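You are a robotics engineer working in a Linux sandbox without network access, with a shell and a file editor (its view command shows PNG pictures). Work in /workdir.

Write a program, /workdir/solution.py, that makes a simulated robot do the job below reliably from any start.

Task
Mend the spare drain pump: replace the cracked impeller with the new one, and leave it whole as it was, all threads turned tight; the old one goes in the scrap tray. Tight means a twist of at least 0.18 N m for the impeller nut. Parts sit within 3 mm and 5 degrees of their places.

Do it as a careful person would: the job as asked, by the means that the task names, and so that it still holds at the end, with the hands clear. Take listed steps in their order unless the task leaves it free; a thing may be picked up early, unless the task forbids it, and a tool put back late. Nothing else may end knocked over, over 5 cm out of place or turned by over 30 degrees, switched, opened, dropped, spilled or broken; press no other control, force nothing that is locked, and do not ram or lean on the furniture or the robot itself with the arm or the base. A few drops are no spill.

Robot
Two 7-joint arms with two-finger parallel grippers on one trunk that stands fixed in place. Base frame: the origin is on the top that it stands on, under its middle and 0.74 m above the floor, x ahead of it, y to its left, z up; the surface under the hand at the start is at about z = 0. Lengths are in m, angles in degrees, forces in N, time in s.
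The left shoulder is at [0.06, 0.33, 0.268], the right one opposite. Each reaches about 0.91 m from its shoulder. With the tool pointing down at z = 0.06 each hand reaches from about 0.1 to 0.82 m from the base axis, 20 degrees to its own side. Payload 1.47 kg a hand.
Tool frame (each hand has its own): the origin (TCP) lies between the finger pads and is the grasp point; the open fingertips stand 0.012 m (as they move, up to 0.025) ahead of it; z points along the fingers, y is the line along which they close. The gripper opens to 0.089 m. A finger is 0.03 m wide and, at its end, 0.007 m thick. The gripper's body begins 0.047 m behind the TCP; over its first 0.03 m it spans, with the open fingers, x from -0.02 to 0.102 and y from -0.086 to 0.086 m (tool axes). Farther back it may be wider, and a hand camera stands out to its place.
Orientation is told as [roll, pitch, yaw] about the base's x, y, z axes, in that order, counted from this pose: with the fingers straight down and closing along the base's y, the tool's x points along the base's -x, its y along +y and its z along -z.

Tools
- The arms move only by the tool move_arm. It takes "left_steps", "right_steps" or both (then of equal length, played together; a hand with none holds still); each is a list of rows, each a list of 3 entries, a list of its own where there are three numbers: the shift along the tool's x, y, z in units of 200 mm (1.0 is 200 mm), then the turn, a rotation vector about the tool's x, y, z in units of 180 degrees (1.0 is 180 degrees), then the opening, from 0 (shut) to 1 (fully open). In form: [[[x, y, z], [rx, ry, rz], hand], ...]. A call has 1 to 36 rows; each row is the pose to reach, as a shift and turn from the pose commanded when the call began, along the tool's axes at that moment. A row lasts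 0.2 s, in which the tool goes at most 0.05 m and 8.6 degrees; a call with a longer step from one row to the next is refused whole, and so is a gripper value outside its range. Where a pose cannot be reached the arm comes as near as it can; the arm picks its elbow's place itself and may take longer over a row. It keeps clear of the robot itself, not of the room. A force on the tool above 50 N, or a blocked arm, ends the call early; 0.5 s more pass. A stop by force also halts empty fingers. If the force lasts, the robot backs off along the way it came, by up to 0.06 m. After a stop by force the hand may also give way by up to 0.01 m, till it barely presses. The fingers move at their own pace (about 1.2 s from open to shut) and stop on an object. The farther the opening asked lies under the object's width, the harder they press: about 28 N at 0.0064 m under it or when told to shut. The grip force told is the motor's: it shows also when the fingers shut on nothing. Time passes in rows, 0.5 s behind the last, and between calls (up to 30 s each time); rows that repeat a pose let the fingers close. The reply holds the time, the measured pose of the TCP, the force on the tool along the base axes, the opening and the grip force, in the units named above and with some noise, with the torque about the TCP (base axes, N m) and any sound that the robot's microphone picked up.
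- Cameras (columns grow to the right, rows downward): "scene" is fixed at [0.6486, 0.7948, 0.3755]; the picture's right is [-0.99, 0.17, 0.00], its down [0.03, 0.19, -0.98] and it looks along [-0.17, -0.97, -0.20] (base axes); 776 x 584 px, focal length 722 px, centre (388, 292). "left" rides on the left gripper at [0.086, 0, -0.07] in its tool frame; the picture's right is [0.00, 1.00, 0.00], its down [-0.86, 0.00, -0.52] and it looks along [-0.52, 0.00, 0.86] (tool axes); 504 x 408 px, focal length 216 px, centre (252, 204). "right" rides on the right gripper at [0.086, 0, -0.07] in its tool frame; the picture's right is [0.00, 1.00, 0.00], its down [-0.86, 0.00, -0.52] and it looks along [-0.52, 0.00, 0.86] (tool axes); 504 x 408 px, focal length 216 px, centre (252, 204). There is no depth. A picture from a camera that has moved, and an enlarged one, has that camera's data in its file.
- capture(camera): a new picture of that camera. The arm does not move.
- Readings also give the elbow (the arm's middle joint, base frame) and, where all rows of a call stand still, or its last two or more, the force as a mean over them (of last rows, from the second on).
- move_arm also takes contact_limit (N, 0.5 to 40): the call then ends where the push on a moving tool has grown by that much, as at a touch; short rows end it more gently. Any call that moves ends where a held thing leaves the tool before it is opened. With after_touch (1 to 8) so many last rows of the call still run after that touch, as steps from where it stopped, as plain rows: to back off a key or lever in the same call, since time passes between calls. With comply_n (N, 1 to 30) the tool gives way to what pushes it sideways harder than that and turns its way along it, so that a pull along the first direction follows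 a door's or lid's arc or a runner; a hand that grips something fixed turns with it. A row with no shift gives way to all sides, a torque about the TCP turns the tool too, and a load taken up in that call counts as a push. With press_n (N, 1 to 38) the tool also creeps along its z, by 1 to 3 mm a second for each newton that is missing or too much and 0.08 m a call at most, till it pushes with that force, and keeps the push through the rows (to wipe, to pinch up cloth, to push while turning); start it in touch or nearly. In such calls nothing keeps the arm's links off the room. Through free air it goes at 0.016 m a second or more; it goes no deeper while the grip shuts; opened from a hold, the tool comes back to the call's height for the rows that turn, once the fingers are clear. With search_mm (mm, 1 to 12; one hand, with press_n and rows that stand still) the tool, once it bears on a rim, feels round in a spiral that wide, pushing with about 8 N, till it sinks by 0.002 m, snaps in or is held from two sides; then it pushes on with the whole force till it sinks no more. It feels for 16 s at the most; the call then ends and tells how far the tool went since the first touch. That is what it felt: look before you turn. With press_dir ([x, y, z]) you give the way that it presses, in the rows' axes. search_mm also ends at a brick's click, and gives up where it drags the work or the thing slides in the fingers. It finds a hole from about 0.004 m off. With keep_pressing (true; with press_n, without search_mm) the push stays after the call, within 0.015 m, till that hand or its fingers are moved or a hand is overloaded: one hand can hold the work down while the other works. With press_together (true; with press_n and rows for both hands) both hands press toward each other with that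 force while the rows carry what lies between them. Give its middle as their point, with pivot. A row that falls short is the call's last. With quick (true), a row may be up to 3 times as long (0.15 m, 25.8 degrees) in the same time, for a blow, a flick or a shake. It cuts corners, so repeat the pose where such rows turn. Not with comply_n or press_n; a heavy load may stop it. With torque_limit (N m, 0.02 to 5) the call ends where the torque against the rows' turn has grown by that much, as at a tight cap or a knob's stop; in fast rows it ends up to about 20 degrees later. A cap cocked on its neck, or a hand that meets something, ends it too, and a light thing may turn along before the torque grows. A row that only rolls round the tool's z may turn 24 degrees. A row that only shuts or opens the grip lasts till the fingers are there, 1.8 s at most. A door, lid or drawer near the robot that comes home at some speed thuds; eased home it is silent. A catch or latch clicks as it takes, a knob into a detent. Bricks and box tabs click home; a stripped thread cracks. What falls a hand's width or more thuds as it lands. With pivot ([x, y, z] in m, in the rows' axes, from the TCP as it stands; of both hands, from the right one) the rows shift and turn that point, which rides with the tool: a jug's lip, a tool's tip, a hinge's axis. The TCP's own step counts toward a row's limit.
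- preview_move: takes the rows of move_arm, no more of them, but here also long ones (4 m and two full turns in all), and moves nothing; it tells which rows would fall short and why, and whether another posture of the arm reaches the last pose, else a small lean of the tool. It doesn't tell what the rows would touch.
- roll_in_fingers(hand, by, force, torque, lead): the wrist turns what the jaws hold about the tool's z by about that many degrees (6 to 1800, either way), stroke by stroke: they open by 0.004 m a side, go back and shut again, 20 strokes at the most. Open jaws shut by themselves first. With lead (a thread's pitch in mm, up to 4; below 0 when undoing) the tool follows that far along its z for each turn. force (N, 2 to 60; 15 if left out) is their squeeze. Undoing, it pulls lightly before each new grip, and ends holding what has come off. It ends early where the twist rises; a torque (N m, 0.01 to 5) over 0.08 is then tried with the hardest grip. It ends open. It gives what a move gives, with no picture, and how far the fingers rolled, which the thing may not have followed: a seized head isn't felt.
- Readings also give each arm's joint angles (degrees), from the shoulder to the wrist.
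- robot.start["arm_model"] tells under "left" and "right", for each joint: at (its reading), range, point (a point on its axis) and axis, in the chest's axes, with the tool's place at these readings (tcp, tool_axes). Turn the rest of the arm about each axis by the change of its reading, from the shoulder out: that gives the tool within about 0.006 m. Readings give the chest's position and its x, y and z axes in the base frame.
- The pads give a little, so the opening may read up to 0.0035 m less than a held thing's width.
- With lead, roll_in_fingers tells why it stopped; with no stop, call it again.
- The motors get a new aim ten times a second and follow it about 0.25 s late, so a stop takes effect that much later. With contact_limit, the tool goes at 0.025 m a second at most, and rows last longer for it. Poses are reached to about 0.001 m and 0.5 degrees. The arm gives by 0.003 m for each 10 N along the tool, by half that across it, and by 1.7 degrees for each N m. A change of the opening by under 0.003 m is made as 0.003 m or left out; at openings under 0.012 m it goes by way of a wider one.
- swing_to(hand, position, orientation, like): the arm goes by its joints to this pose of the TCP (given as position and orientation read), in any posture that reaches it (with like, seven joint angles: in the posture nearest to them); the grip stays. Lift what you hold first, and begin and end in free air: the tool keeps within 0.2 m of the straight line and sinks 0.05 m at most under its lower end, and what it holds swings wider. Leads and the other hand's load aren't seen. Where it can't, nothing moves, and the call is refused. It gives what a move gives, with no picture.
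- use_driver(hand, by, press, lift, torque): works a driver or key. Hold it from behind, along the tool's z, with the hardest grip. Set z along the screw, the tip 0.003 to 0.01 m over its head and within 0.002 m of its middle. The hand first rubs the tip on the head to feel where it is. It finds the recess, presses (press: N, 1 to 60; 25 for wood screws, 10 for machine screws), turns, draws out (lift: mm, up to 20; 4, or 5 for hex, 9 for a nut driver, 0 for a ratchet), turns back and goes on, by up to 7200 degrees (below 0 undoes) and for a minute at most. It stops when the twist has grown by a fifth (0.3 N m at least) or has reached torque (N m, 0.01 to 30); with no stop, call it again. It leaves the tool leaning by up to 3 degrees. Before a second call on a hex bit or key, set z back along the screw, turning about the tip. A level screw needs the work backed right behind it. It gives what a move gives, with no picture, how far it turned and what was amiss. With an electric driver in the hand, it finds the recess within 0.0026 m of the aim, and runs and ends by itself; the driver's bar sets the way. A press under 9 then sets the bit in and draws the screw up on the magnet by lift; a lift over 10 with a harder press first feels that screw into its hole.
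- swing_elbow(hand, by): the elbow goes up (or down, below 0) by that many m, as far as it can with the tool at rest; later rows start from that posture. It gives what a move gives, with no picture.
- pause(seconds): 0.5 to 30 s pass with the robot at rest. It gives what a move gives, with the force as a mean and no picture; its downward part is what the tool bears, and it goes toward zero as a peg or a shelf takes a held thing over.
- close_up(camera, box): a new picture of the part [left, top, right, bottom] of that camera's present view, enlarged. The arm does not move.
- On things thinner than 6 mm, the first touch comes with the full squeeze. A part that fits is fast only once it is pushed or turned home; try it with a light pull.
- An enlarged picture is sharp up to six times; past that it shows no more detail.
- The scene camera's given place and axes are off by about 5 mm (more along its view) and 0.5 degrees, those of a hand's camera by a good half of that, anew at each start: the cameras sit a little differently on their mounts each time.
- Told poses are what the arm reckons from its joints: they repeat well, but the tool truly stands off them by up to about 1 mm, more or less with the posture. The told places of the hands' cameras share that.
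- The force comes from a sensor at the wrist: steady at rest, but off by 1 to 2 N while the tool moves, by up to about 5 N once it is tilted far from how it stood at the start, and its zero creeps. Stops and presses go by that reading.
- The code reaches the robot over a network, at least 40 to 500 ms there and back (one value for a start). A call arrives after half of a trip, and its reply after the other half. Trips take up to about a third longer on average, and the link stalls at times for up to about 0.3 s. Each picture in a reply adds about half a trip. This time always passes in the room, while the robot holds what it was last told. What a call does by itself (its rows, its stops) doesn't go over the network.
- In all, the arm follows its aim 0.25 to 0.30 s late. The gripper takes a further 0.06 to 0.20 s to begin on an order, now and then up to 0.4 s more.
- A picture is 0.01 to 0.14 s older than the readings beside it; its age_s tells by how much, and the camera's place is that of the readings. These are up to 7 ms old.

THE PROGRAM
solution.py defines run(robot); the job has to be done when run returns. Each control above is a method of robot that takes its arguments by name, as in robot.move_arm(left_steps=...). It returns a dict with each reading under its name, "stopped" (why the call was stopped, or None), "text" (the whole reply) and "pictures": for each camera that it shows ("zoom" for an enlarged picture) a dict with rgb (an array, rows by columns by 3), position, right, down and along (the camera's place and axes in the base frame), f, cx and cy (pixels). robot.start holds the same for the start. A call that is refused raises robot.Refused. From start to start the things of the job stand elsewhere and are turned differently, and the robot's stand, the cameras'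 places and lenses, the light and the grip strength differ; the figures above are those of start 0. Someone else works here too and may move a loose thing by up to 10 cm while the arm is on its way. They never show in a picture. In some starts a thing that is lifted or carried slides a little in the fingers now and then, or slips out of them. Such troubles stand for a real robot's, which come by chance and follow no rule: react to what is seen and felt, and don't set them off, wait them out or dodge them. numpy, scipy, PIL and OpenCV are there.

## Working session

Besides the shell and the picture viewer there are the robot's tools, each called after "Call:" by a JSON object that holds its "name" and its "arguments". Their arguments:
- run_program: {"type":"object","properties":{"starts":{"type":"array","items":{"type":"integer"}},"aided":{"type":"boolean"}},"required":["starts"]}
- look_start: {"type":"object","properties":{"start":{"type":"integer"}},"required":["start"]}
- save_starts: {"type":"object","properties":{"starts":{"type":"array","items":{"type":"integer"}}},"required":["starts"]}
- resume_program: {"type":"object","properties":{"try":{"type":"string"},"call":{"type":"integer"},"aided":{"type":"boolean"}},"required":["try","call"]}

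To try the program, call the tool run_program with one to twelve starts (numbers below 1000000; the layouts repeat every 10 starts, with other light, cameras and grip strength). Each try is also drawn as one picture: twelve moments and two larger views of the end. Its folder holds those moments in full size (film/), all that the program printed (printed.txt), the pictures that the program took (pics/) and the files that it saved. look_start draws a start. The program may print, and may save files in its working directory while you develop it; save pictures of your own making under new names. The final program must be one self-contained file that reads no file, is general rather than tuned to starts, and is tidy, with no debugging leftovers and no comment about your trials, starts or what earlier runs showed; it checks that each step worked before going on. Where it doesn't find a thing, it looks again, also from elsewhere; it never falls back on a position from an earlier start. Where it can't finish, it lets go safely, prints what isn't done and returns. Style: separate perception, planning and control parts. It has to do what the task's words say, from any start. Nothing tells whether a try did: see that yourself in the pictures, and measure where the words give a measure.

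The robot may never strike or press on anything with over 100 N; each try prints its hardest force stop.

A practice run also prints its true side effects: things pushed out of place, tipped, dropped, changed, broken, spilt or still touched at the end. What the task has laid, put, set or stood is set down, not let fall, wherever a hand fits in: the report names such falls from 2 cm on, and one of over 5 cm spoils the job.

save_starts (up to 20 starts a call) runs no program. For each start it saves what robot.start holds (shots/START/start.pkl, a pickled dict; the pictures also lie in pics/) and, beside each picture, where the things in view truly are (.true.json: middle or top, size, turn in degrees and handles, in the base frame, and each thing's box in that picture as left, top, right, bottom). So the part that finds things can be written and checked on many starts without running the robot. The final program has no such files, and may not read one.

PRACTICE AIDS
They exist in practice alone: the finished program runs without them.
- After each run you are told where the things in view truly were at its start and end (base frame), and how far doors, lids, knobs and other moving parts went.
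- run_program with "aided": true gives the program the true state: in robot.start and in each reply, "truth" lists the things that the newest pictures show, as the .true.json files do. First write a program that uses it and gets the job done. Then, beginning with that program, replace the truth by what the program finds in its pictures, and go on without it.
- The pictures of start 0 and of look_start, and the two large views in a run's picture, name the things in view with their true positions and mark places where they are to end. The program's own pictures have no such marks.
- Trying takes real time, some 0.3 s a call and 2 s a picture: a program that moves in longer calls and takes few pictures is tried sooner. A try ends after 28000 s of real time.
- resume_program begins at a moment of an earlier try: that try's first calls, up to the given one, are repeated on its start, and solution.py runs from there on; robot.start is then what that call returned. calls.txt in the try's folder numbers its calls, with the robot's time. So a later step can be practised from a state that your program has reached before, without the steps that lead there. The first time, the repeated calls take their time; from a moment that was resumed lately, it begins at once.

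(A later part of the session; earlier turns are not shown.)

```bash
cd /workdir && sed -n 78,104p src/b2_eyes.py; cat src/e_job.py
```

```text
            UPTURNED_NUT: Outline([ring(0.0033, 0.015, 24), ring(0.008, 0.015, 30), ring(0.0126, 0.0105, 30), ring(0.0126, 0.001, 24)], [(0.0126, 0.001, 0.0105)]),
            LYING_NUT: Outline([ring(0.0033, 0, 12), ring(0.008, 0, 24), ring(0.013, 0.0042, 36), ring(0.013, 0.0146, 36), ring(0.0033, 0.015, 12),
                                flank(0.013, 0.005, 0.014)], [(0.008, 0, 0.0042), (0.013, 0.0042, 0.0146)], turn("y", -90), [0.0095, 0, 0.013]),
            UPTURNED_OLD: DISC_OUTLINE, UPTURNED_NEW: DISC_OUTLINE}
SEATED_OUTLINES = {STRAINER: OUTLINES[STRAINER],
                   PLATE: Outline([OUTLINES[PLATE].curve, TAB, shifted(OUTLINES[NUT].curve[:54], 0, 0, NUT.seat - PLATE.seat)], OUTLINES[PLATE].bodies)}
BOARD_OUTLINE = Outline([oblong(*BOARD_SIZE, 16)], [(0.07, 0.02, 0.17)])
TRAY_OUTLINE = Outline([oblong(*np.subtract(TRAY_SIZE, [wall, wall, 0]), 14, 0.012) for wall in (0.0, 0.005)])
BENCH_MIDDLE, BENCH_SPAN = np.array([0.34, 0.0, 0.0]), (0.46, 0.6)
MOUNT_SPREAD = np.array([0.003, 0.003, 0.003, 0.005, 0.005, 0.005])
LOOSE = np.array([0.003, 0.003, 0.005, 3.0, 3.0, 3.0])
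LEVEL = [(0.0, 0.0)]
LEANING = [tuple(tilt * heading(angle)) for tilt, step in ((13, 60), (26, 30)) for angle in range(0, 360, step)]
LIKELY, CERTAIN = 0.5, 0.65
ROUGH = np.array([0.005, 0.005, 0.002, 4.0])


def has_colour_of(part, place, views):
    radius, z = (0.0115, 0.006) if part.upright is NUT else (0.65 * part.radius, (part.height if part.fallen else part.boss) / 2)
    inside = place[:3] + ring(radius, z, 36)[:, :3] @ stance(place).T
    if part is LYING_NUT:
        inside = 0.75 * OUTLINES[part].at(place)[0] + 0.25 * (place[:3] + UP * part.radius)
    colours = np.concatenate([view.colours(inside) for view in views])
    if np.isnan(colours).all():
        return False
    red, yellow, light = np.nanmedian(colours, axis=0)
    return {STRAINER: abs(red) < 0.27 and abs(yellow) < 0.27 and light < 5.2,


# ======================================================================================
# Control: the job
# ======================================================================================

OTHER_LOOKOUTS = np.array([[0.30, 0.26, 0.45, 0.0, 0.0], [0.42, 0.14, 0.45, 0.0, 0.0]])
STROKE = 240.0
STUD_TOP = 0.159
THREAD_LENGTH = 0.0065
TRIES = 5


class Job:
    def __init__(self, robot):
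        self.robot = robot
        self.arms = {side: Arm(robot, side) for side in SHOULDERS}
        self.bench = Bench()
        self.eyes = Eyes(self.bench)
        self.arm = self.helper = self.planner = self.hold = None
        self.lost_at = {}

    # ---- looking

    def look(self, place=None, radius=None, arm=None):
        arm = arm or self.arm
        picture = arm.picture(place, radius)
        return self.eyes.view(picture, arm.side, arm.frame(), arm.width)

    def look_at(self, part, place):
        return self.look(place[:3] + UP * part.height / 2, 1.15 * part.radius + 0.016)

    def look_round(self, arm):
        views = [self.look(arm=arm)]
        angle = -np.copysign(90.0, arm.read("joint angles")[6])
        for _ in range(3):
            try:
                arm.roll_wrist(angle)
            except self.robot.Refused:
                break
            views.append(self.look(arm=arm))
        return views

    def survey(self):
        """Find the things, from other places too if need be; choose the arm nearer to the pump and park the other."""
        views = []
        for lookout in (None, *OTHER_LOOKOUTS):
            for side, arm in self.arms.items():
                if lookout is not None:
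                    arm.go(for_side(lookout, side))
                views += self.look_round(arm)
            if self.eyes.survey(views):
                break
        else:
            raise Trouble("the pump, the tray or the new impeller is nowhere to be seen")
        self.bench.places.update({part: self.bench.seat(part) for part in (STRAINER, PLATE, NUT, OLD_IMPELLER)})
        side = min(SHOULDERS, key=lambda side: np.linalg.norm(SHOULDERS[side] - self.bench.pump[:2]))
        self.arm, self.helper, self.planner = self.arms[side], self.arms[OTHER[side]], Planner(self.bench, side)
        self.park_helper()

    def park_helper(self):
        self.helper.swing(for_side(PARKED, self.helper.side), PARKED_JOINTS)

    def sight_pump(self, part):
        """Look at the uppermost part from all sides: that gives the pump's axis and the camera's true place."""
        place, views = self.bench.seat(part), []
        easy = self.planner.easy_yaw(place)
        for offset, height in ((135, 0.11), (45, 0.07), (-45, 0.11), (-135, 0.07)):
            self.travel([self.planner.grasp(part, place, easy + offset * HANDEDNESS[self.arm.side])], height, FULL_OPENING)
            views.append(self.look(place[:3] + UP * 0.02, 0.095))
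        self.eyes.sight_pump(part, views)

    def measure(self, ways, guess):
        """(the way in which a part stands near a guess, its place), or (None, None) if it doesn't show there."""
        return best_of([self.eyes.measure(ways, self.look_at(ways[0], guess), guess)], LIKELY) or (None, None)

    def forget(self, part):
        """Take a part's place as unknown; gives where it was last thought to be."""
        self.lost_at[part] = self.bench.places.pop(self.bench.way_of(part), self.lost_at.get(part))
        return self.lost_at[part]

    def search(self, part):
        """Look for a part: from where the hand is, from above its last place, then all over the bench."""
        last, votes = self.forget(part), []
        for count, pose in enumerate([None, *self.planner.lookouts(last)]):
            if pose is not None:
                try:
                    self.travel([pose], 0.0, FULL_OPENING)
                except Trouble:
                    continue
            for point in list(filter(self.planner.is_in_range, self.eyes.suspects(part, self.look())))[:3]:
                guess = np.append(point[:3], last[3])
                votes.append(self.eyes.measure(part.ways, self.look_at(part, guess), guess))
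                found = best_of(votes, max(CERTAIN - 0.04 * count, LIKELY))
                if found:
                    self.bench.places.update([found])
                    return
        raise Trouble(f"the {part.name} is nowhere to be seen")

    def find(self, part):
        """The way in which a part stands, and where."""
        if self.bench.way_of(part) is None:
            self.search(part)
        way = self.bench.way_of(part)
        return way, self.bench.places[way]

    # ---- handling

    def travel(self, poses, above=HOVER, opening=None):
        """Go by a clear way to just above the first of the poses that the arm can get to; gives that pose."""
        for pose in poses[:12]:
            ways = self.planner.routes(self.arm.pose, backed(pose, above), opening or self.arm.width, self.hold)
            way = next((way for way in islice(ways, 3) if self.arm.can_reach([*way, pose])), None)
            if way:
                break
        else:
            self.arm.raise_elbow()
            raise Trouble("no fitting pose is in reach")
        done = self.arm.go(way[0], *([opening] if opening and opening != self.arm.opening else []), *way[1:])
        self.check_grip()
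        self.arm.raise_elbow()
        if not done:
            raise Trouble("the hand did not get through")
        self.arm.tare()
        return pose

    def check_grip(self):
        if self.hold and not self.arm.holds(self.hold.part):
            part = self.hold.part.upright
            self.lost_at[part], self.hold = self.hold.place_at(self.arm.pose), None
            self.arm.go(FULL_OPENING, moved(self.arm.pose, z=0.04))
            raise Trouble(f"the {part.name} slipped from the fingers")

    def approach(self, part):
        """Hover over a part and see exactly how it lies; gives the pose that takes it."""
        for count in range(TRIES):
            way, place = self.find(part)
            try:
                pose = self.travel(self.planner.grasps(way, place), opening=FULL_OPENING)
            except Trouble:
                self.forget(part)
                raise
            seen_way, seen = self.measure(part.ways if part in self.lost_at else [part], place[:4])
            if seen is None:
                self.search(part)
                continue
            del self.bench.places[way]
            self.bench.places[seen_way] = seen
            if self.bench.is_seated(part):
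                seen = self.bench.places[part] = np.append(self.bench.seat(part)[:3], seen[3])
            elif seen_way is NUT and self.bench.on_stud(seen):
                seen = self.bench.places[part] = np.append(self.bench.pump[:2], seen[2:4])
            turned = np.abs(stance(seen) - stance(place))[:, 0 if way is LYING_NUT else 2].max()
            if seen_way is way and np.linalg.norm(seen[:3] - place[:3]) < 0.01 and turned < 0.15 * (1 + count):
                return pose + self.planner.grasp(way, seen, *pose[3:]) - self.planner.grasp(way, place, *pose[3:])
        raise Trouble(f"the {part.name} can't be made out")

    def grip(self, part, place, pose):
        """Close the fingers on a part; false if they miss it."""
        clear = self.arm.go(backed(pose, 0.04), part.opening, backed(pose, 0.024))
        if clear and not self.arm.go(pose, step=SLOW, contact_limit=5):
            clear = np.linalg.norm(self.arm.pose[:3] - pose[:3]) < 0.0045
            pose = backed(self.arm.pose, 0.003)
            self.arm.go(pose)
        if clear and self.arm.go(0.0) and self.arm.holds(part):
            self.hold = Hold.of(part, place, pose)
        else:
            self.arm.go(part.opening, backed(self.arm.pose, HOVER))
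        return self.hold is not None

    def lift(self, height=0.04):
        if self.arm.go(moved(self.arm.pose, z=0.016), step=SLOW):
            self.arm.go(backed(self.arm.pose, height - 0.016))
        self.check_grip()

    def inspect(self):
        """See how the part sits in the fingers by now; false if that doesn't show."""
        if self.hold.part.fallen or abs(self.hold.lean) > 40:
            return False
        place = self.hold.place_at(self.arm.pose)
        hold = self.eyes.in_hand(self.hold, self.look_at(self.hold.part, place))
        if hold is None:
            self.arm.feel()
            self.check_grip()
            return False
        self.hold = hold
        return True

    def lower(self, goal, step=SLOW, beyond=0.004):
        """Go down to a pose and a little beyond, till something is felt; gives the height that is left."""
        self.arm.go(moved(goal, z=-beyond), step=step, contact_limit=4)
        self.check_grip()
        return self.arm.pose[2] - goal[2]

    def release(self, place):
        self.arm.relax()
        part, self.hold = self.hold.part, None
        self.bench.places[part] = place
        self.arm.go(part.opening, backed(self.arm.pose, HOVER))

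    def set_down(self, poses):
        """Stand the held part down by the first of the poses that is in reach and where it comes to rest."""
        for slack in (0.007, 0.007, 0.012, 0.02):
            goal = self.travel(poses)
            place = self.hold.place_at(goal)
            if self.inspect():
                goal = self.hold.pose_at(place, goal[3])
            self.arm.go(moved(goal, z=0.018))
            if -0.007 < self.lower(goal, beyond=0.01) < slack:
                return self.release(np.append(self.hold.place_at(self.arm.pose)[:2], place[2:]))
            self.lift(HOVER)
            poses = [other for other in poses if np.linalg.norm(other[:2] - goal[:2]) > 0.02]
        raise Trouble(f"there is no place for the {self.hold.part.name}")

    def spots(self, hold):
        return self.planner.spots(hold, hold.place_at(self.arm.pose)) if hold else []

    def set_aside(self):
        """Stand the held part on the bare top; one that has fallen over is turned towards upright on the way."""
        if self.spots(self.hold.tipped()):
            self.hold = self.hold.tipped()
        elif self.hold.part.fallen not in (None, NUT) and abs(self.hold.lean) < 15:
            self.turn_over()
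        self.set_down(self.spots(self.hold))

    def pick(self, part):
        """Have a part in the hand, any way up, clear of what it stood on."""
        if self.hold:
            return
        pose = self.approach(part)
        way, place = self.find(part)
        if not self.grip(way, place, pose):
            raise Trouble(f"the fingers missed the {way.name}")
        del self.bench.places[way]
        if way is NUT and self.bench.on_stud(place):
            self.undo_nut()
        self.lift()
        self.inspect()

    def take(self, part):
        """Have a part upright in the hand; one that has fallen over is stood upright first."""
        for _ in range(TRIES):
            self.pick(part)
            if self.hold.part is part:
                return
            self.set_aside()
        raise Trouble(f"the {part.name} won't stand upright")

    def remove(self, part):
        """Have a part off the pump, upright on the bare top."""
        for _ in range(TRIES):
            if not self.hold and self.find(part)[0] is part and self.bench.places[part][2] < 0.002:
                return
            self.pick(part)
            self.set_aside()
        raise Trouble(f"the {part.name} won't stand upright")

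    def seating_poses(self, part, height):
        """Poses that hold the part over its seat, turned so that it fits."""
        if part is NUT:
            return [self.hold.pose_at(self.bench.seat(part)[:3] + UP * height, self.planner.easy_yaw(self.bench.pump) + STROKE / 2)]
        pose = self.planner.eased(self.hold.pose_for(self.bench.seat(part) + [0, 0, height, 0]), part.period)
        other = np.copysign(part.period, self.planner.easy_yaw(pose) - pose[3])
        return [pose, self.hold.pose_for(self.hold.place_at(pose) + [0, 0, 0, other])]

    def bring(self, part):
        """Have a part level in the hand, just over the pump; gives the pose that seats it."""
        height = max(STUD_TOP, 0.168 * (part is STRAINER)) + 0.008 - part.seat
        for _ in range(TRIES):
            self.take(part)
            if self.hold.is_square():
                pose = self.travel(self.seating_poses(part, height), 0.025)
                if self.inspect() and self.hold.is_square():
                    pose = min(self.seating_poses(part, height), key=lambda other: abs(other[3] - pose[3]))
                    self.arm.go(pose)
                    return moved(pose, z=-height)
            self.set_aside()
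        raise Trouble(f"the {part.name} won't sit square in the fingers")

    def feel_round(self, goal):
        """Feel for the opening under the part; gives the goal, shifted to where the part has got."""
        self.arm.go(self.arm.pose, press_n=8, search_mm=4)
        self.check_grip()
        position, axes = self.arm.frame()
        middle = position + axes @ self.hold.offset
        pose = self.hold.pose_at(middle, self.arm.measured()[3])
        self.arm.go(pose, step=CREEP, angle=1.0)
        return moved(pose, z=goal[2] - pose[2])

    def wiggle(self, goal, swing):
        """Turn the part to and fro under a light push; gives the goal, turned as the part ends."""
        place = self.hold.place_at(self.arm.pose)
        turns = [self.hold.pose_for(place + [0, 0, 0, k * swing]) for k in (0, 1, -1, 0)]
        self.arm.go(*turns, angle=1.0, press_n=6, torque_limit=0.15)
        self.check_grip()
        return moved(self.arm.pose, z=goal[2] - self.arm.pose[2])

    def ease_in(self, goal, slack=0.004):
        """Lower a part to its seat, turning it to and fro or feeling round where it catches."""
        for swing in (5, 0, 10, 0):
            if self.lower(goal, CREEP) < slack:
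                return
            goal = self.wiggle(goal, swing) if swing else self.feel_round(goal)
        if self.lower(goal, CREEP) > slack:
            self.put_by(f"the {self.hold.part.name} does not go in")

    def put_by(self, reason):
        """Give up this try: the part is stood aside, to be taken afresh."""
        self.arm.relax()
        self.lift(HOVER)
        self.set_aside()
        raise Trouble(reason)

    def leave_seated(self, part):
        """Let go of a part and see that it sits in its place."""
        seat = self.bench.seat(part)
        self.release(seat)
        for _ in range(2):
            _, seen = self.measure([part], seat)
            if seen is not None:
                self.bench.places[part] = seen
                break
            self.arm.go(moved(self.arm.pose, z=0.02, yaw=np.copysign(70, self.planner.easy_yaw(seat) - self.arm.pose[3])))
        if not self.bench.is_seated(part):
            raise Trouble(f"the {part.name} does not sit in its place")
        self.bench.places[part] = seat

    # ---- parts that have fallen over

    def turn_over(self):
        """The helper takes the upturned part by its rim, rolls it over and gives it back."""
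        fallen, part, helper = self.hold.part, self.hold.part.upright, self.helper
        meeting, roll = for_side(MEETING, self.arm.side), -90.0 * HANDEDNESS[helper.side]
        pose = self.travel([self.hold.pose_at(meeting, meeting[3])], 0.0)
        place, rim_middle = self.hold.place_at(pose), meeting[2] + part.height - part.rim / 2
        opening, stand_off = part.rim + 0.026, 0.05
        pinch = backed(np.array([*meeting[:2], rim_middle, meeting[3], 90.0]), part.radius - 0.02 + tip_reach(part.rim))
        helper.swing(backed(pinch, stand_off), MEETING_JOINTS, roll)
        if helper.nudge(opening) and helper.nudge(opening, stand_off, contact_limit=4) \
                and helper.nudge(0.0, comply_n=4) and abs(helper.width - part.rim) < 0.004:
            above, self.lost_at[part], self.hold = moved(pose, z=0.11), place, None
            self.arm.go(fallen.opening, above)
            helper.nudge(0.0, roll=2 * roll)
            if not self.take_back(part, np.array([*meeting[:2], helper.read("position")[2] - part.rim / 2, meeting[3]])):
                self.arm.go(above)
                helper.nudge(0.0, roll=-2 * roll)
                self.grip(fallen, place, pose)
        helper.nudge(opening)
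        helper.nudge(opening, -stand_off - 0.02)
        self.park_helper()
        if not self.hold:
            raise Trouble(f"the {part.name} slipped from the fingers")

    def take_back(self, part, place):
        """Take a part by its boss from the helper; false if that won't work."""
        yaw = place[3]
        for _ in range(3):
            self.arm.go(FULL_OPENING, backed(self.planner.grasp(part, place, yaw), HOVER))
            _, seen = self.measure([part], place[:4])
            place = place if seen is None else seen
            if self.grip(part, place, self.planner.grasp(part, place, yaw)):
                return True
        return False

    # ---- the nut

    def regrip(self, pose):
        self.arm.go(NUT.width + 0.009, moved(pose, yaw=self.arm.pose[3] - pose[3]), pose, 0.0)
        self.check_grip()

    def is_nut_held_down(self, pose, turn_by=0.0):
        """Pull lightly on the nut, turning it meanwhile if need be; true if the thread holds it."""
        pulled = moved(pose, z=0.0027)
        self.arm.go(pulled, moved(pulled, yaw=turn_by))
        self.check_grip()
        return self.arm.force[2] < -2.5

    def undo_nut(self):
        pose, easy = self.arm.pose, self.planner.easy_yaw(self.bench.pump)
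        for _ in range(18):
            angle = easy + STROKE / 2 - pose[3]
            if not self.is_nut_held_down(pose, angle) and self.arm.go(moved(self.arm.pose, z=0.006), step=CREEP, contact_limit=5):
                return
            pose = moved(pose, z=THREAD_PITCH * angle / 360, yaw=angle - STROKE)
            self.regrip(pose)
        self.release(self.bench.seat(NUT))
        raise Trouble("the nut does not come off")

    def start_nut(self):
        """Set the nut on the stud and turn it till the thread holds it."""
        goal = moved(self.bring(NUT), z=THREAD_LENGTH)
        for count in range(3):
            if self.lower(goal, CREEP) > 0.002 or count:
                goal = self.feel_round(goal)
            place = self.hold.place_at(moved(self.arm.pose, z=-0.0018))
            self.arm.go(*[self.hold.pose_for(place - [0, 0, 0, angle]) for angle in np.linspace(0, STROKE, 33)], torque_limit=0.2)
            if self.is_nut_held_down(np.append(self.arm.measured()[:3], self.arm.pose[3:])):
                return
            self.arm.go(moved(goal, z=0.008, yaw=self.arm.pose[3] - goal[3]), moved(goal, z=0.008))
        self.put_by("the nut does not take the thread")

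    def run_down_nut(self):
        """Turn the nut down the stud, stroke by stroke, till it is tight; gives the turns that it took."""
        start = moved(self.planner.grasp(NUT, self.bench.seat(NUT), self.planner.easy_yaw(self.bench.pump) + STROKE / 2), z=0.001)
        self.hold, turned = Hold.of(NUT, self.bench.seat(NUT), start), STROKE
        while turned < 12 * 360:
            self.regrip(start)
            free = self.arm.go(moved(start, z=-0.0016), moved(start, z=-0.0016, yaw=-STROKE), torque_limit=0.2)
            turned += max(start[3] - self.arm.pose[3], 30)
            if (not free or self.arm.twist > 0.06 or turned > 6 * 360) and self.tighten_nut():
                return turned / 360
        self.release(self.bench.seat(NUT))
        raise Trouble("the nut does not get tight")

    def tighten_nut(self):
        """Turn on in small steps; true once the nut has taken the twist, false if it still runs free."""
        most = 0.0
        for count in range(12):
            self.arm.go(moved(self.arm.pose, yaw=-3), angle=1.5)
            most = max(most, self.arm.twist)
            if most > 1.6 * TIGHT or (count and most < 0.4 * TIGHT):
                break
        return most > 1.2 * TIGHT

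    # ---- the steps

    def sight_strainer(self):
        self.sight_pump(STRAINER)

    def strainer_off(self):
        self.remove(STRAINER)

    def sight_plate(self):
        self.sight_pump(PLATE)

    def plate_off(self):
        self.remove(PLATE)

    def nut_off(self):
        self.remove(NUT)

    def scrap_impeller(self):
        for _ in range(TRIES):
            if not self.hold and self.bench.in_tray(self.find(OLD_IMPELLER)[1]):
                return
            self.pick(OLD_IMPELLER)
            self.travel(self.planner.tray_spots(self.hold), 0.12)
            self.eyes.find_tray(self.look())
            self.set_down(self.planner.tray_spots(self.hold))
            self.search(OLD_IMPELLER)
        raise Trouble("the cracked impeller is not in the tray")

    def fit(self, part):
        self.ease_in(self.bring(part))
        self.arm.go(self.arm.pose, 0.0, 0.0, press_n=8)
        self.leave_seated(part)

    def fit_impeller(self):
        self.fit(NEW_IMPELLER)

    def fit_nut(self):
        self.start_nut()
        turns = self.run_down_nut()
        self.leave_seated(NUT)
        if turns < 4:
            raise Trouble("the nut got tight too soon")

    def fit_plate(self):
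        self.fit(PLATE)

    def fit_strainer(self):
        goal = self.bring(STRAINER)
        self.arm.heard = ""
        self.ease_in(goal)
        for push in (22, 30, 38):
            self.arm.go(self.arm.pose, *[0.0] * 5, press_n=push)
            if "snap" in self.arm.heard:
                break
        else:
            self.arm.go(moved(self.arm.pose, z=-46 * GIVE[2]), step=CREEP * 8)
        self.leave_seated(STRAINER)
        if "snap" not in self.arm.heard:
            raise Trouble("the strainer has not snapped home")

    def withdraw(self):
        """Put down whatever is still held, and take the hand up out of the way."""
        if self.hold and not self.attempt(lambda: self.hold and self.set_down(self.spots(self.hold))):
            place = self.hold.place_at(self.arm.pose) * [1, 1, 0, 1]
            self.lower(self.hold.pose_for(place))
            self.release(place)
        if self.arm:
            self.arm.go(moved(self.arm.pose, z=max(CEILING - self.arm.pose[2], 0)), FULL_OPENING)

    def steps(self):
        return [("find the things", self.survey),
                ("find the pump's axis", self.sight_strainer),
                ("take off the strainer", self.strainer_off),
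                ("find the plate's tab", self.sight_plate),
                ("take off the inlet plate", self.plate_off),
                ("take off the nut", self.nut_off),
                ("put the cracked impeller in the scrap tray", self.scrap_impeller),
                ("fit the new impeller", self.fit_impeller),
                ("tighten the nut", self.fit_nut),
                ("put back the inlet plate", self.fit_plate),
                ("put back the strainer", self.fit_strainer)]

    def attempt(self, step):
        """Try a step till it works; false if it won't."""
        for _ in range(2 * TRIES):
            try:
                step()
                return True
            except (Trouble, self.robot.Refused) as trouble:
                print(f"Trouble: {trouble}.")
        return False


def run(robot):
    job = Job(robot)
    steps = job.steps()
    while steps and job.attempt(steps[0][1]):
        steps.pop(0)
    job.attempt(job.withdraw)
    print("Not done: " + "; ".join(name for name, _ in steps) + "." if steps else "The pump is mended.")
```

```bash
cd /workdir && cat src/c_planning.py src/d_control.py
```

```text
# ======================================================================================
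# Planning: obstacles, grasps, places to put things and the ways between them
# ======================================================================================

SHOULDERS = {"left": np.array([0.06, 0.33]), "right": np.array([0.06, -0.33])}
SHOULDER_HEIGHT = 0.268
HANDEDNESS = {"left": 1.0, "right": -1.0}
OTHER = {"left": "right", "right": "left"}
REACH = (0.26, 0.66)
WRIST_REACH = 0.66
HOVER = 0.06
BESIDE_HUB = 0.029     # this far from the pump's axis the fingers miss both the impeller's hub and the casing
CEILING = 0.40
PARKED = np.array([0.42, 0.55, 0.42, 65.0, 0.0])      # of the left arm: elbow out, shoulder turned from the work
PARKED_JOINTS = [85.0, -61.0, -51.0, 88.0, -56.0, 124.0, -100.0]
MEETING = np.array([0.36, 0.14, 0.39, 280.0, 0.0])    # where the left hand offers a part to the right, and its yaw there
MEETING_JOINTS = [92.0, -25.0, -64.0, 136.0, 78.0, 69.0, -34.0]
LINE_OF_SIGHT = np.array([[0.086 * share, 0.0, 0.07 - 0.14 * share, 0.012] for share in np.linspace(0.2, 0.9, 8)])


def for_side(pose, side):
    """A pose of the left hand, or its mirror image for the right."""
    return pose * [1, HANDEDNESS[side], 1, HANDEDNESS[side], 1]


def box(place, size, shift=(0.0, 0.0, 0.0)):
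    """A convex solid is a list of planes (outward normal, offset)."""
    axes = turn("z", place[3])
    middle = place[:3] + axes @ shift + UP * size[2] / 2
    return np.array([[*(sign * normal), sign * normal @ middle + length / 2]
                     for normal, length in zip(axes.T, size) for sign in (1, -1)])


def column(centre, radius, low, high):
    sides = [[*heading(a), 0.0, heading(a) @ centre[:2] + radius] for a in range(0, 360, 30)]
    return np.array(sides + [[0, 0, 1, high], [0, 0, -1, -low]])


def easel(place):
    depth, _, height = LEAFLET_SIZE
    front = np.append(heading(place[3]), 0.0)
    normal = (front * height + UP * depth * 0.8) / np.hypot(height, depth * 0.8)
    return np.vstack([box(place, LEAFLET_SIZE), [*normal, normal @ (place[:3] + front * depth / 2)]])


def hand_spheres(opening):
    """The hand as spheres (x, y, z, radius) in the tool frame; the first four are the fingertips."""
    tip, half = tip_reach(opening), opening / 2
    spheres = [(x, s * (half + 0.004), tip - 0.006, 0.006) for x in (-0.008, 0.008) for s in (-1, 1)]
    for s in (-1, 1):
        spheres += [(0, s * (half + 0.006), tip - 0.022, 0.014), (0, s * (half + 0.010), tip - 0.046, 0.018),
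                    (0, s * (0.035 + opening / 3), -0.066, 0.022), (0, s * 0.025, -0.090, 0.040),
                    (0, s * 0.020, -0.130, 0.042)]
    spheres += [(0, 0, -0.180, 0.046), (0, 0, -0.240, 0.050), (0.086, 0, -0.075, 0.027), (0.060, 0, -0.110, 0.025)]
    return np.array(spheres)


def jaw_spheres(opening):
    """The room that the fingertips sweep as they close."""
    return corners((-0.008, 0.008), np.linspace(-0.5, 0.5, 9) * (opening + 0.008), (tip_reach(opening) - 0.006,), (0.006,))


def load_spheres(hold):
    part = hold.part
    axes = tool_axes([0, 0, 0, 0, hold.lean])
    radius = min(0.015, part.height / 2)
    ring = [(*((part.radius - radius) * heading(a)), radius) for a in range(0, 360, 30)] + [(0, 0, radius)]
    return np.column_stack([hold.offset + np.array(ring) @ axes, np.full(len(ring), radius)])


def between(poses, step=0.02, angle=10.0):
    """The poses, with others filled in between them."""
    filled = [poses[0]]
    for a, b in zip(poses, poses[1:]):
        count = int(np.ceil(max(np.linalg.norm(b[:3] - a[:3]) / step, np.abs(b[3:] - a[3:]).max() / angle, 1)))
        filled += [a + (b - a) * k / count for k in range(1, count + 1)]
    return filled


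class Planner:
    def __init__(self, bench, side):
        self.bench = bench
        self.side = side
        self.shoulder = SHOULDERS[side]
        self.other_shoulder = SHOULDERS[OTHER[side]]

    def solids(self, without=None, with_pump=True):
        bench, origin, other = self.bench, np.zeros(4), self.other_shoulder
        solids = [column(origin, 0.052, 0, 0.10), box(origin, (0.165, 0.07, 0.045), (-0.005, 0, 0.075)),
                  column([-0.015, 0], 0.03, 0, 0.3), column([-0.055, 0], 0.045, 0.3, 0.8),
                  column(self.shoulder, 0.075, 0, 0.7), column(other, 0.066, 0, 0.34),
                  box(np.array([*other, 0.2, 0.0]), (0.26, 0.11, 0.14))]
        if with_pump:
            solids += [box(bench.pump, BOARD_SIZE), box(bench.pump, (0.09, 0.17, 0.09)),
                       box(bench.pump, (0.04, 0.05, 0.035), (-0.07, 0.07, 0)),
                       column(bench.pump, 0.072, 0, CASING_TOP), column(bench.pump, 0.01, 0, 0.16),
                       column(bench.outlet(), 0.02, 0.09, OUTLET[2])]
        if bench.tray is not None:
            depth, length, height = TRAY_SIZE
            for s in (-0.5, 0.5):
                solids += [box(bench.tray, (0.006, length, height), (s * (depth - 0.006), 0, 0)),
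                           box(bench.tray, (depth, 0.006, height), (0, s * (length - 0.006), 0))]
        if bench.leaflet is not None:
            solids.append(easel(bench.leaflet))
        for part, place in bench.places.items():
            if part != without and (with_pump or not bench.in_pump(place)):
                tiers = [(part.radius, part.height)] if part.fallen else [(part.radius, part.boss), (part.width / 2, part.height)]
                for radius, height in tiers:
                    top, slant = place[:3] + height * stance(place)[:, 2], radius * np.sin(np.radians(tilt_of(place)))
                    solids.append(column(top, radius, place[2] - slant, top[2] + slant))
        return solids

    def gaps(self, poses, spheres, solids):
        """For each pose, the least distance from the spheres and the wrist to the solids, the top, or the end of the reach."""
        poses = np.asarray(poses)
        axes = Rotation.from_euler("z", poses[:, 3:4], degrees=True).as_matrix() @ FINGERS_DOWN \
            @ Rotation.from_euler("y", poses[:, 4:5], degrees=True).as_matrix()
        points = poses[:, None, :3] + np.einsum("pij,sj->psi", axes, spheres[:, :3])
        wrist = poses[:, :3] - 0.247 * axes[:, :, 2]
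        inward = ([*self.shoulder, 0.0] - wrist) * [1, 1, 0]
        inward -= axes[:, :, 2] * (inward * axes[:, :, 2]).sum(axis=1, keepdims=True)
        wrist += 0.076 * inward / np.linalg.norm(inward, axis=1, keepdims=True)
        points = np.concatenate([points, wrist[:, None]], axis=1)
        radii = np.append(spheres[:, 3], 0.05)
        distances = np.min([(points @ planes[:, :3].T - planes[:, 3]).max(axis=2) for planes in solids], axis=0)
        distances = np.where(radii >= 0.02, np.minimum(distances, points[..., 2]), distances)
        stretch = np.linalg.norm(wrist - [*self.shoulder, SHOULDER_HEIGHT], axis=1)
        return np.minimum((distances - radii).min(axis=1), WRIST_REACH - stretch)

    def is_in_range(self, point):
        return np.linalg.norm(point[:2] - self.shoulder) < REACH[1] + 0.08

    def easy_yaw(self, point):
        """The hand's yaw over a point at which the last joint is in the middle of its range."""
        return bearing(point[:2] - self.shoulder) + 180.0 * HANDEDNESS[self.side]

    def eased(self, pose, period=360.0):
        """The like pose whose yaw is easiest on the wrist."""
        easy = self.easy_yaw(pose)
        return moved(pose, yaw=easy + wrap(pose[3] - easy, period) - pose[3])

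    def routes(self, start, goal, opening, hold=None):
        """Ways up, across and down that are clear of things, the shortest first."""
        spheres = np.vstack([hand_spheres(opening), load_spheres(hold)]) if hold else hand_spheres(opening)
        solids = self.solids(hold.part if hold else None)
        rise = [moved(start, z=z) for z in np.arange(0, 0.1, 0.01)]
        start = rise[int(np.argmax(self.gaps(rise, spheres, solids) > 0.006))]
        wanted = float(np.clip(self.gaps([start, goal], spheres, solids).min() - 0.002, 0.004, 0.025))
        across = heading(bearing(goal - start) + 90)
        floor = max(start[2], goal[2])
        options = product(np.arange(floor, max(floor, CEILING) + 0.001, 0.03), (0, 0.06, -0.06, 0.13, -0.13), (0.5, 0, 1))
        tight = []
        for height, bend, turned in sorted(options, key=lambda o: 2 * o[0] + 1.5 * abs(o[1]) + 0.1 * abs(o[2] - 0.5)):
            middle = np.array([*(start[:2] + goal[:2]) / 2 + bend * across, height, *start[3:] + turned * (goal - start)[3:]])
            way = [moved(start, z=height - start[2]), middle, moved(goal, z=height - goal[2]), goal]
            gap = self.gaps(between([start] + way), spheres, solids).min()
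            if gap >= wanted:
                yield way
            elif gap > min(wanted - 0.01, 0.004):
                tight.append((gap, way))
        yield from (way for _, way in sorted(tight, key=lambda found: -found[0]))

    @staticmethod
    def grasp(part, place, yaw, lean=0.0, shift=0.0):
        """The pose that takes a part, shifted across the fingers. Leant against it, they hold it nearer their tips' lower corner."""
        pose = np.array([*place[:3], yaw, lean])
        axes, normal = tool_axes(pose), stance(place)[:, 2]
        against = lean_against(place, axes)
        shift += np.sign(against) * np.interp(abs(against), [4, 12, 28, 50], [0, 0.006, 0.007, 0.012]) * (0.4 if part.fallen is NUT else 1)
        depth = part.boss + (0.0135 * np.sign(against) - shift) * np.sin(np.radians(against))
        across = axes[:, 1] - normal * (axes[:, 1] @ normal)
        pose[:3] += depth * normal + part.aside * across + shift * axes[:, 0] - tip_reach(part.width) * axes[:, 2]
        return pose

    def awkwardness(self, part, place, pose):
        """How ill a grasp suits the part, and what is to be done with it."""
        axes, hold = tool_axes(pose), Hold.of(part, place, pose)
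        tipped = hold.tipped()
        cost = (2 * hold.lean ** 2 + tipped.lean ** 2) / 1500 - 5 if tipped else abs(hold.lean) / 6 + 3 * (abs(hold.lean) > 3)
        cost += 15 * abs(axes[:, 1] @ stance(place)[:, 2])
        if part is PLATE:
            cost += max(abs(wrap(hold.yaw + 180)) - 60, 0) / 50
        if part is LYING_NUT:
            cost += abs(wrap(hold.yaw, 90)) / 10
        if self.bench.in_pump(place):
            cost += 100 * abs(axes[:2, 1] @ (place[:2] - self.bench.pump[:2]))
            if part.upright is NUT and not self.bench.on_stud(place):
                tips = pose[:3] + tip_reach(part.width) * axes[:, 2]
                cost += 800 * abs(np.linalg.norm(tips[:2] - self.bench.pump[:2]) - BESIDE_HUB)
        return cost

    def grasps(self, part, place):
        """Grasps that are clear of other things, the likeliest first."""
        in_pump = self.bench.in_pump(place)
        hand, jaws, solids = hand_spheres(part.opening)[4:], jaw_spheres(part.opening), self.solids(part, not in_pump)
        easy = self.easy_yaw(place)
        leans = (0, 12, -12) if in_pump else (0, 12, -12, 20, -18, 28, -28, 38, 48)
        shifts = (0, 0.007, -0.007) if part.upright is NUT and not self.bench.on_stud(place) else (0,)
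        found = []
        for lean, offset, shift in product(leans, range(-180, 181, 20), shifts):
            yaw = easy + offset + wrap(place[3] - easy, 20.0) * (part is LYING_NUT)
            pose = self.grasp(part, place, yaw, lean - lean_against(place, tool_axes([0, 0, 0, yaw, 0])) * (tilt_of(place) > 4), shift)
            hover = backed(pose, HOVER)
            way = between([pose, hover, moved(hover, z=0.12)], 0.03)
            gap = min(self.gaps(way, hand, solids).min(), self.gaps(way[:3], jaws, solids).min() + 0.006)
            if gap > 0.003:
                unseen = self.gaps([hover], LINE_OF_SIGHT, solids)[0] < 0
                cost = self.awkwardness(part, place, pose) + abs(offset) / 150 + 200 * abs(shift) + 3 * unseen
                found.append((cost - 100 * min(gap, 0.025) + 600 * max(0.008 - gap, 0), pose))
        return [pose for _, pose in sorted(found, key=lambda item: item[0])]

    def landings(self, hold, points, offsets):
        """For each turn off the easy yaw and each point: the pose that stands a held part there, and how clear the way down is."""
        poses = np.array([hold.pose_at(point, self.easy_yaw(point) + offset) for offset in offsets for point in points])
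        solids, shapes = self.solids(hold.part), (hand_spheres(hold.part.opening), load_spheres(hold))
        gaps = np.min([self.gaps(poses + [0, 0, z, 0, 0], spheres, solids) for spheres in shapes for z in (0, 0.06, 0.12, 0.18)], axis=0)
        return poses.reshape(len(offsets), -1, 5), gaps.reshape(len(offsets), -1)

    def spots(self, hold, start):
        """Poses that stand a held part on the bare top, the likeliest first: near, clear, and where it can be taken squarely again."""
        part, room, offsets = hold.part, self.bench.room, np.array([0, 60, -60, 120, -120])
        distance = np.linalg.norm(room[:, :2] - self.shoulder, axis=1)
        room = room[(room[:, 2] > part.radius + 0.012) & (distance > REACH[0]) & (distance < REACH[1])]
        if not len(room):
            return []
        points = room * [1, 1, 0]
        poses, gaps = self.landings(hold, points, offsets)
        gaps = np.minimum(gaps, room[:, 2] - part.radius + 0.01)
        square = Hold.of(part.upright, np.zeros(4), self.grasp(part.upright, np.zeros(4), 0.0))
        cramped = self.landings(square, points, offsets)[1].max(axis=0) < 0.01
        to_start, to_pump, to_helper = (np.linalg.norm(room[:, :2] - xy[:2], axis=1) for xy in (start, self.bench.pump, self.other_shoulder))
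        costs = 0.7 * to_start + 0.3 * to_pump + 2 * np.maximum(0.4 - to_helper, 0) + 2 * cramped \
            + np.abs(offsets)[:, None] / 3000 - 12 * np.minimum(gaps, 0.04)
        chosen = []
        for pose in poses[gaps > 0.012][np.argsort(costs[gaps > 0.012])]:
            if len(chosen) < 12 and all(np.linalg.norm(pose[:2] - other[:2]) > 0.04 for other in chosen):
                chosen.append(pose)
        return chosen

    def tray_spots(self, hold):
        """Poses that stand a held part in the middle of the scrap tray, the likeliest first."""
        middle = self.bench.tray[:3] + UP * TRAY_FLOOR
        offsets = np.arange(-150, 151, 30)
        poses = np.array([hold.pose_at(middle, self.easy_yaw(middle) + offset) for offset in offsets])
        gaps = np.min([self.gaps(poses + [0, 0, z, 0, 0], hand_spheres(hold.part.opening), self.solids(hold.part))
                       for z in (0, 0.06, 0.12, 0.18)], axis=0)
        order = np.argsort(np.abs(offsets) / 150 - 100 * np.minimum(gaps, 0.04))
        return [poses[k] for k in order if gaps[k] > 0.004]

    def lookouts(self, point):
        """High poses to look from: round a point, then all over the bench."""
        points = [(point[:2], 0.30), (self.bench.pump[:2], 0.38)] + [(np.array([0.34, y]), 0.40) for y in (0.2, -0.15)]
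        spheres, solids = hand_spheres(FULL_OPENING), self.solids()
        poses = [np.array([*xy, z, self.easy_yaw(xy) + offset, 0.0]) for xy, z in points for offset in (0, 120, -120)]
        return [pose for pose in poses if self.gaps([pose], spheres, solids)[0] > 0.02]


# ======================================================================================
# Control: one arm
# ======================================================================================

ROW_LIMIT = 36
FAST, SLOW, CREEP = 0.045, 0.004, 0.0015     # m to a row
GIVE = np.array([0.00015, 0.00015, 0.0003])  # m that the arm gives for each N


class Arm:
    """Moves an arm through poses in the base frame and keeps its latest readings."""

    def __init__(self, robot, side):
        self.robot = robot
        self.side = side
        self.reading = robot.start
        self.heard = ""
        self.tare()
        self.opening = self.width
        self.aim = self.frame()
        self.pose = np.zeros(5)
        self.pose = self.measured() * [1, 1, 1, 1, 0]

    def note(self, reading):
        self.reading = {**self.reading, **reading}
        self.heard += "".join(line for line in reading["text"].splitlines() if line.startswith("heard"))
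        return reading

    def read(self, name):
        return np.array(self.reading[f"{self.side}_{name}"])

    @property
    def width(self):
        return float(self.read("opening"))

    @property
    def force(self):
        return self.read("wrist_force") - self.zero[:3]

    @property
    def twist(self):
        return float(self.read("ft_torque")[2] - self.zero[5])

    def tare(self):
        """Take what the wrist feels now, in free air, as no load."""
        self.zero = np.append(self.read("wrist_force"), self.read("ft_torque"))

    def holds(self, part):
        return part.is_held_at(self.width) and "left the tool" not in (self.reading["stopped"] or "")

    def frame(self):
        """The tool's position and axes, as read."""
        axes = Rotation.from_euler("xyz", self.read("orientation"), degrees=True).as_matrix() @ FINGERS_DOWN
        return self.read("position"), axes

    def measured(self):
        position, axes = self.frame()
        yaw = self.pose[3] + wrap(bearing(axes[:, 1]) - 90 - self.pose[3])
        level = tool_axes([0, 0, 0, yaw, 0])
        return np.array([*position, yaw, np.degrees(np.arctan2(axes[:, 2] @ level[:, 0], axes[:, 2] @ level[:, 2]))])

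    def steps(self, stops, step=FAST, angle=None):
        """(pose, opening) for each row. A stop is a pose, or an opening; till the first pose the hand stays as it is."""
        pose, opening, steps, moving = self.pose, self.opening, [], False
        for stop in stops:
            if np.isscalar(stop):
                opening = stop
                steps.append((pose if moving else None, opening))
                continue
            change = stop - pose
            if moving and not change.any():
                continue
            rolls = np.abs(change[:3]).max() < 1e-9 and pose[4] == stop[4] == 0
            count = int(np.ceil(max(np.linalg.norm(change[:3]) / step,
                                    np.hypot(*change[3:]) / (angle or (23.5 if rolls else 7.5)), 1)))
            steps += [(pose + change * k / count, opening) for k in range(0 if rolls and not moving else 1, count + 1)]
            pose, moving = stop, True
        return steps

    def rows(self, steps):
        """The rows of one call: shifts and turns from the pose that the arm now aims at."""
        position, axes = self.aim
        rows, last = [], np.zeros(3)
        for pose, opening in steps:
            shift = vector = np.zeros(3)
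            if pose is not None:
                shift = axes.T @ (pose[:3] - position) / 0.2
                vector = Rotation.from_matrix(axes.T @ tool_axes(pose)).as_rotvec() / np.pi
                if np.linalg.norm(vector - last) > 1:
                    vector = vector - 2 * vector / np.linalg.norm(vector)
            last = vector
            rows.append([shift.tolist(), vector.tolist(), float(np.clip(opening / FULL_OPENING, 0, 1))])
        return rows

    def calls(self, steps):
        """The steps in lots that fit one call and turn the hand by less than a whole turn."""
        lot, start = [], self.pose
        for pose, opening in steps:
            if len(lot) == ROW_LIMIT or (pose is not None and abs(pose[3] - start[3]) > 270):
                yield lot
                lot, start = [(self.pose, self.opening)], self.pose
            lot.append((pose, opening))
        yield lot

    def take_in(self, reading, steps, pressed):
        """Note the reply to a call, and where the arm aims after it; true if all of its rows were done."""
        stopped = self.note(reading)["stopped"] or "out of reach" * ("out of reach" in reading["text"])
        position, axes = self.frame()
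        has_moved = steps[-1][0] is not None
        steps = [(self.pose if pose is None else pose, opening) for pose, opening in steps]
        yaw = self.measured()[3]
        self.pose, self.opening = steps[-1] if not stopped else min(
            steps[::-1], key=lambda step: np.linalg.norm(step[0][:3] - position) + 1e-4 * abs(wrap(step[0][3] - yaw)))
        if "row's line" in stopped:
            self.pose = moved(self.pose, z=position[2] - self.pose[2])
        elif stopped or pressed:
            self.aim = position - self.force * GIVE * (not stopped), axes
            off = self.measured() - self.pose
            self.pose = self.pose + np.where(np.abs(off) > [0.001, 0.001, 0.0, 0.5, 1.0], off, 0.0)
            return not stopped
        aim = (self.pose[:3], tool_axes(self.pose)) if has_moved else self.aim
        share = 0.4 if not stopped and np.linalg.norm(self.force) < 2.5 and abs(self.twist) < 0.06 else 0.0
        off = Rotation.from_matrix(axes @ aim[1].T).as_rotvec()
        self.aim = aim[0] + share * (position - aim[0]), Rotation.from_rotvec(share * off).as_matrix() @ aim[1]
        return not stopped

    def go(self, *stops, step=FAST, angle=None, **options):
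        """Go through the stops; false if something ended the move early."""
        for steps in self.calls(self.steps(stops, step, angle)):
            reading = self.robot.move_arm(**{f"{self.side}_steps": self.rows(steps)}, **options)
            if not self.take_in(reading, steps, "press_n" in options):
                return False
        return True

    def feel(self):
        self.note(self.robot.pause(seconds=0.5))

    def relax(self):
        """Stop pushing on whatever the hand bears on."""
        for _ in range(3):
            if np.linalg.norm(self.force) > 4.0:
                self.go(np.append(self.measured()[:3], self.pose[3:]), step=SLOW)

    def can_reach(self, poses):
        steps = [(pose, self.opening) for pose in between([self.pose, *poses], 0.2, 90.0)[1:]]
        try:
            return "every row is in reach" in self.robot.preview_move(**{f"{self.side}_steps": self.rows(steps)})["text"]
        except self.robot.Refused:
            return False

    def swing(self, pose, joints, roll=0.0):
        """Go to a pose by the joints, in the posture nearest to the given one."""
        orientation = Rotation.from_matrix(tool_axes(pose, roll) @ FINGERS_DOWN).as_euler("xyz", degrees=True)
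        self.reading = self.robot.swing_to(hand=self.side, position=pose[:3].tolist(),
                                           orientation=orientation.tolist(), like=[float(q) for q in joints])
        self.aim, self.pose = self.frame(), pose
        self.pose = self.measured() * [1, 1, 1, 1, 0]

    def nudge(self, opening, ahead=0.0, roll=0.0, **options):
        """Set the opening, then go along the fingers or roll about them; false if something ended the move early."""
        count = int(np.ceil(max(abs(ahead) / 0.01, abs(roll) / 12, 8 * ("comply_n" in options))))
        rows = [[[0.0, 0.0, share * ahead / 0.2], [0.0, 0.0, share * roll / 180], opening / FULL_OPENING]
                for share in np.linspace(0, 1, count + 1).tolist()]
        self.opening = opening
        return not self.note(self.robot.move_arm(**{f"{self.side}_steps": rows}, **options))["stopped"]

    def roll_wrist(self, angle):
        """Turn the last joint alone, so that the arm sweeps over nothing."""
        joints = self.read("joint angles") + np.append(np.zeros(6), angle)
        self.swing(moved(self.pose, yaw=angle * HANDEDNESS[self.side]), joints)

    def raise_elbow(self):
        """Bring the elbow back up if it has wandered to a side."""
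        reach = self.read("position")[:2] - SHOULDERS[self.side]
        if abs(heading(bearing(reach) + 90) @ (self.read("elbow")[:2] - SHOULDERS[self.side])) > 0.08:
            self.reading = self.robot.swing_elbow(hand=self.side, by=0.3)

    def picture(self, point=None, radius=None):
        """The hand camera's whole view, or a close-up of the ball round a point."""
        frame = None if point is None else close_up_frame(self.measured(), point, radius)
        if frame:
            return self.note(self.robot.close_up(camera=self.side, box=frame))["pictures"]["zoom"]
        return self.note(self.robot.capture(camera=self.side))["pictures"][self.side]


def close_up_frame(pose, point, radius):
    """The part of a hand camera's picture that holds the ball round a point, if that is worth enlarging."""
    seen = turn("y", 31.0) @ (tool_axes(pose).T @ (point[:3] - pose[:3]) - [0.086, 0.0, -0.07])
    if seen[2] < radius:
        return None
    size = np.array([504.0, 408.0])
    middle = size / 2 + 216.0 * np.array([seen[1], -seen[0]]) / seen[2]
    half = np.maximum(216.0 * radius / seen[2], 36.0) * size / size[1]
    if half[1] > 180:
        return None
    middle = np.clip(middle, half, size - half)
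    return [int(v) for v in (*np.ceil(middle - half), *np.floor(middle + half))]
```

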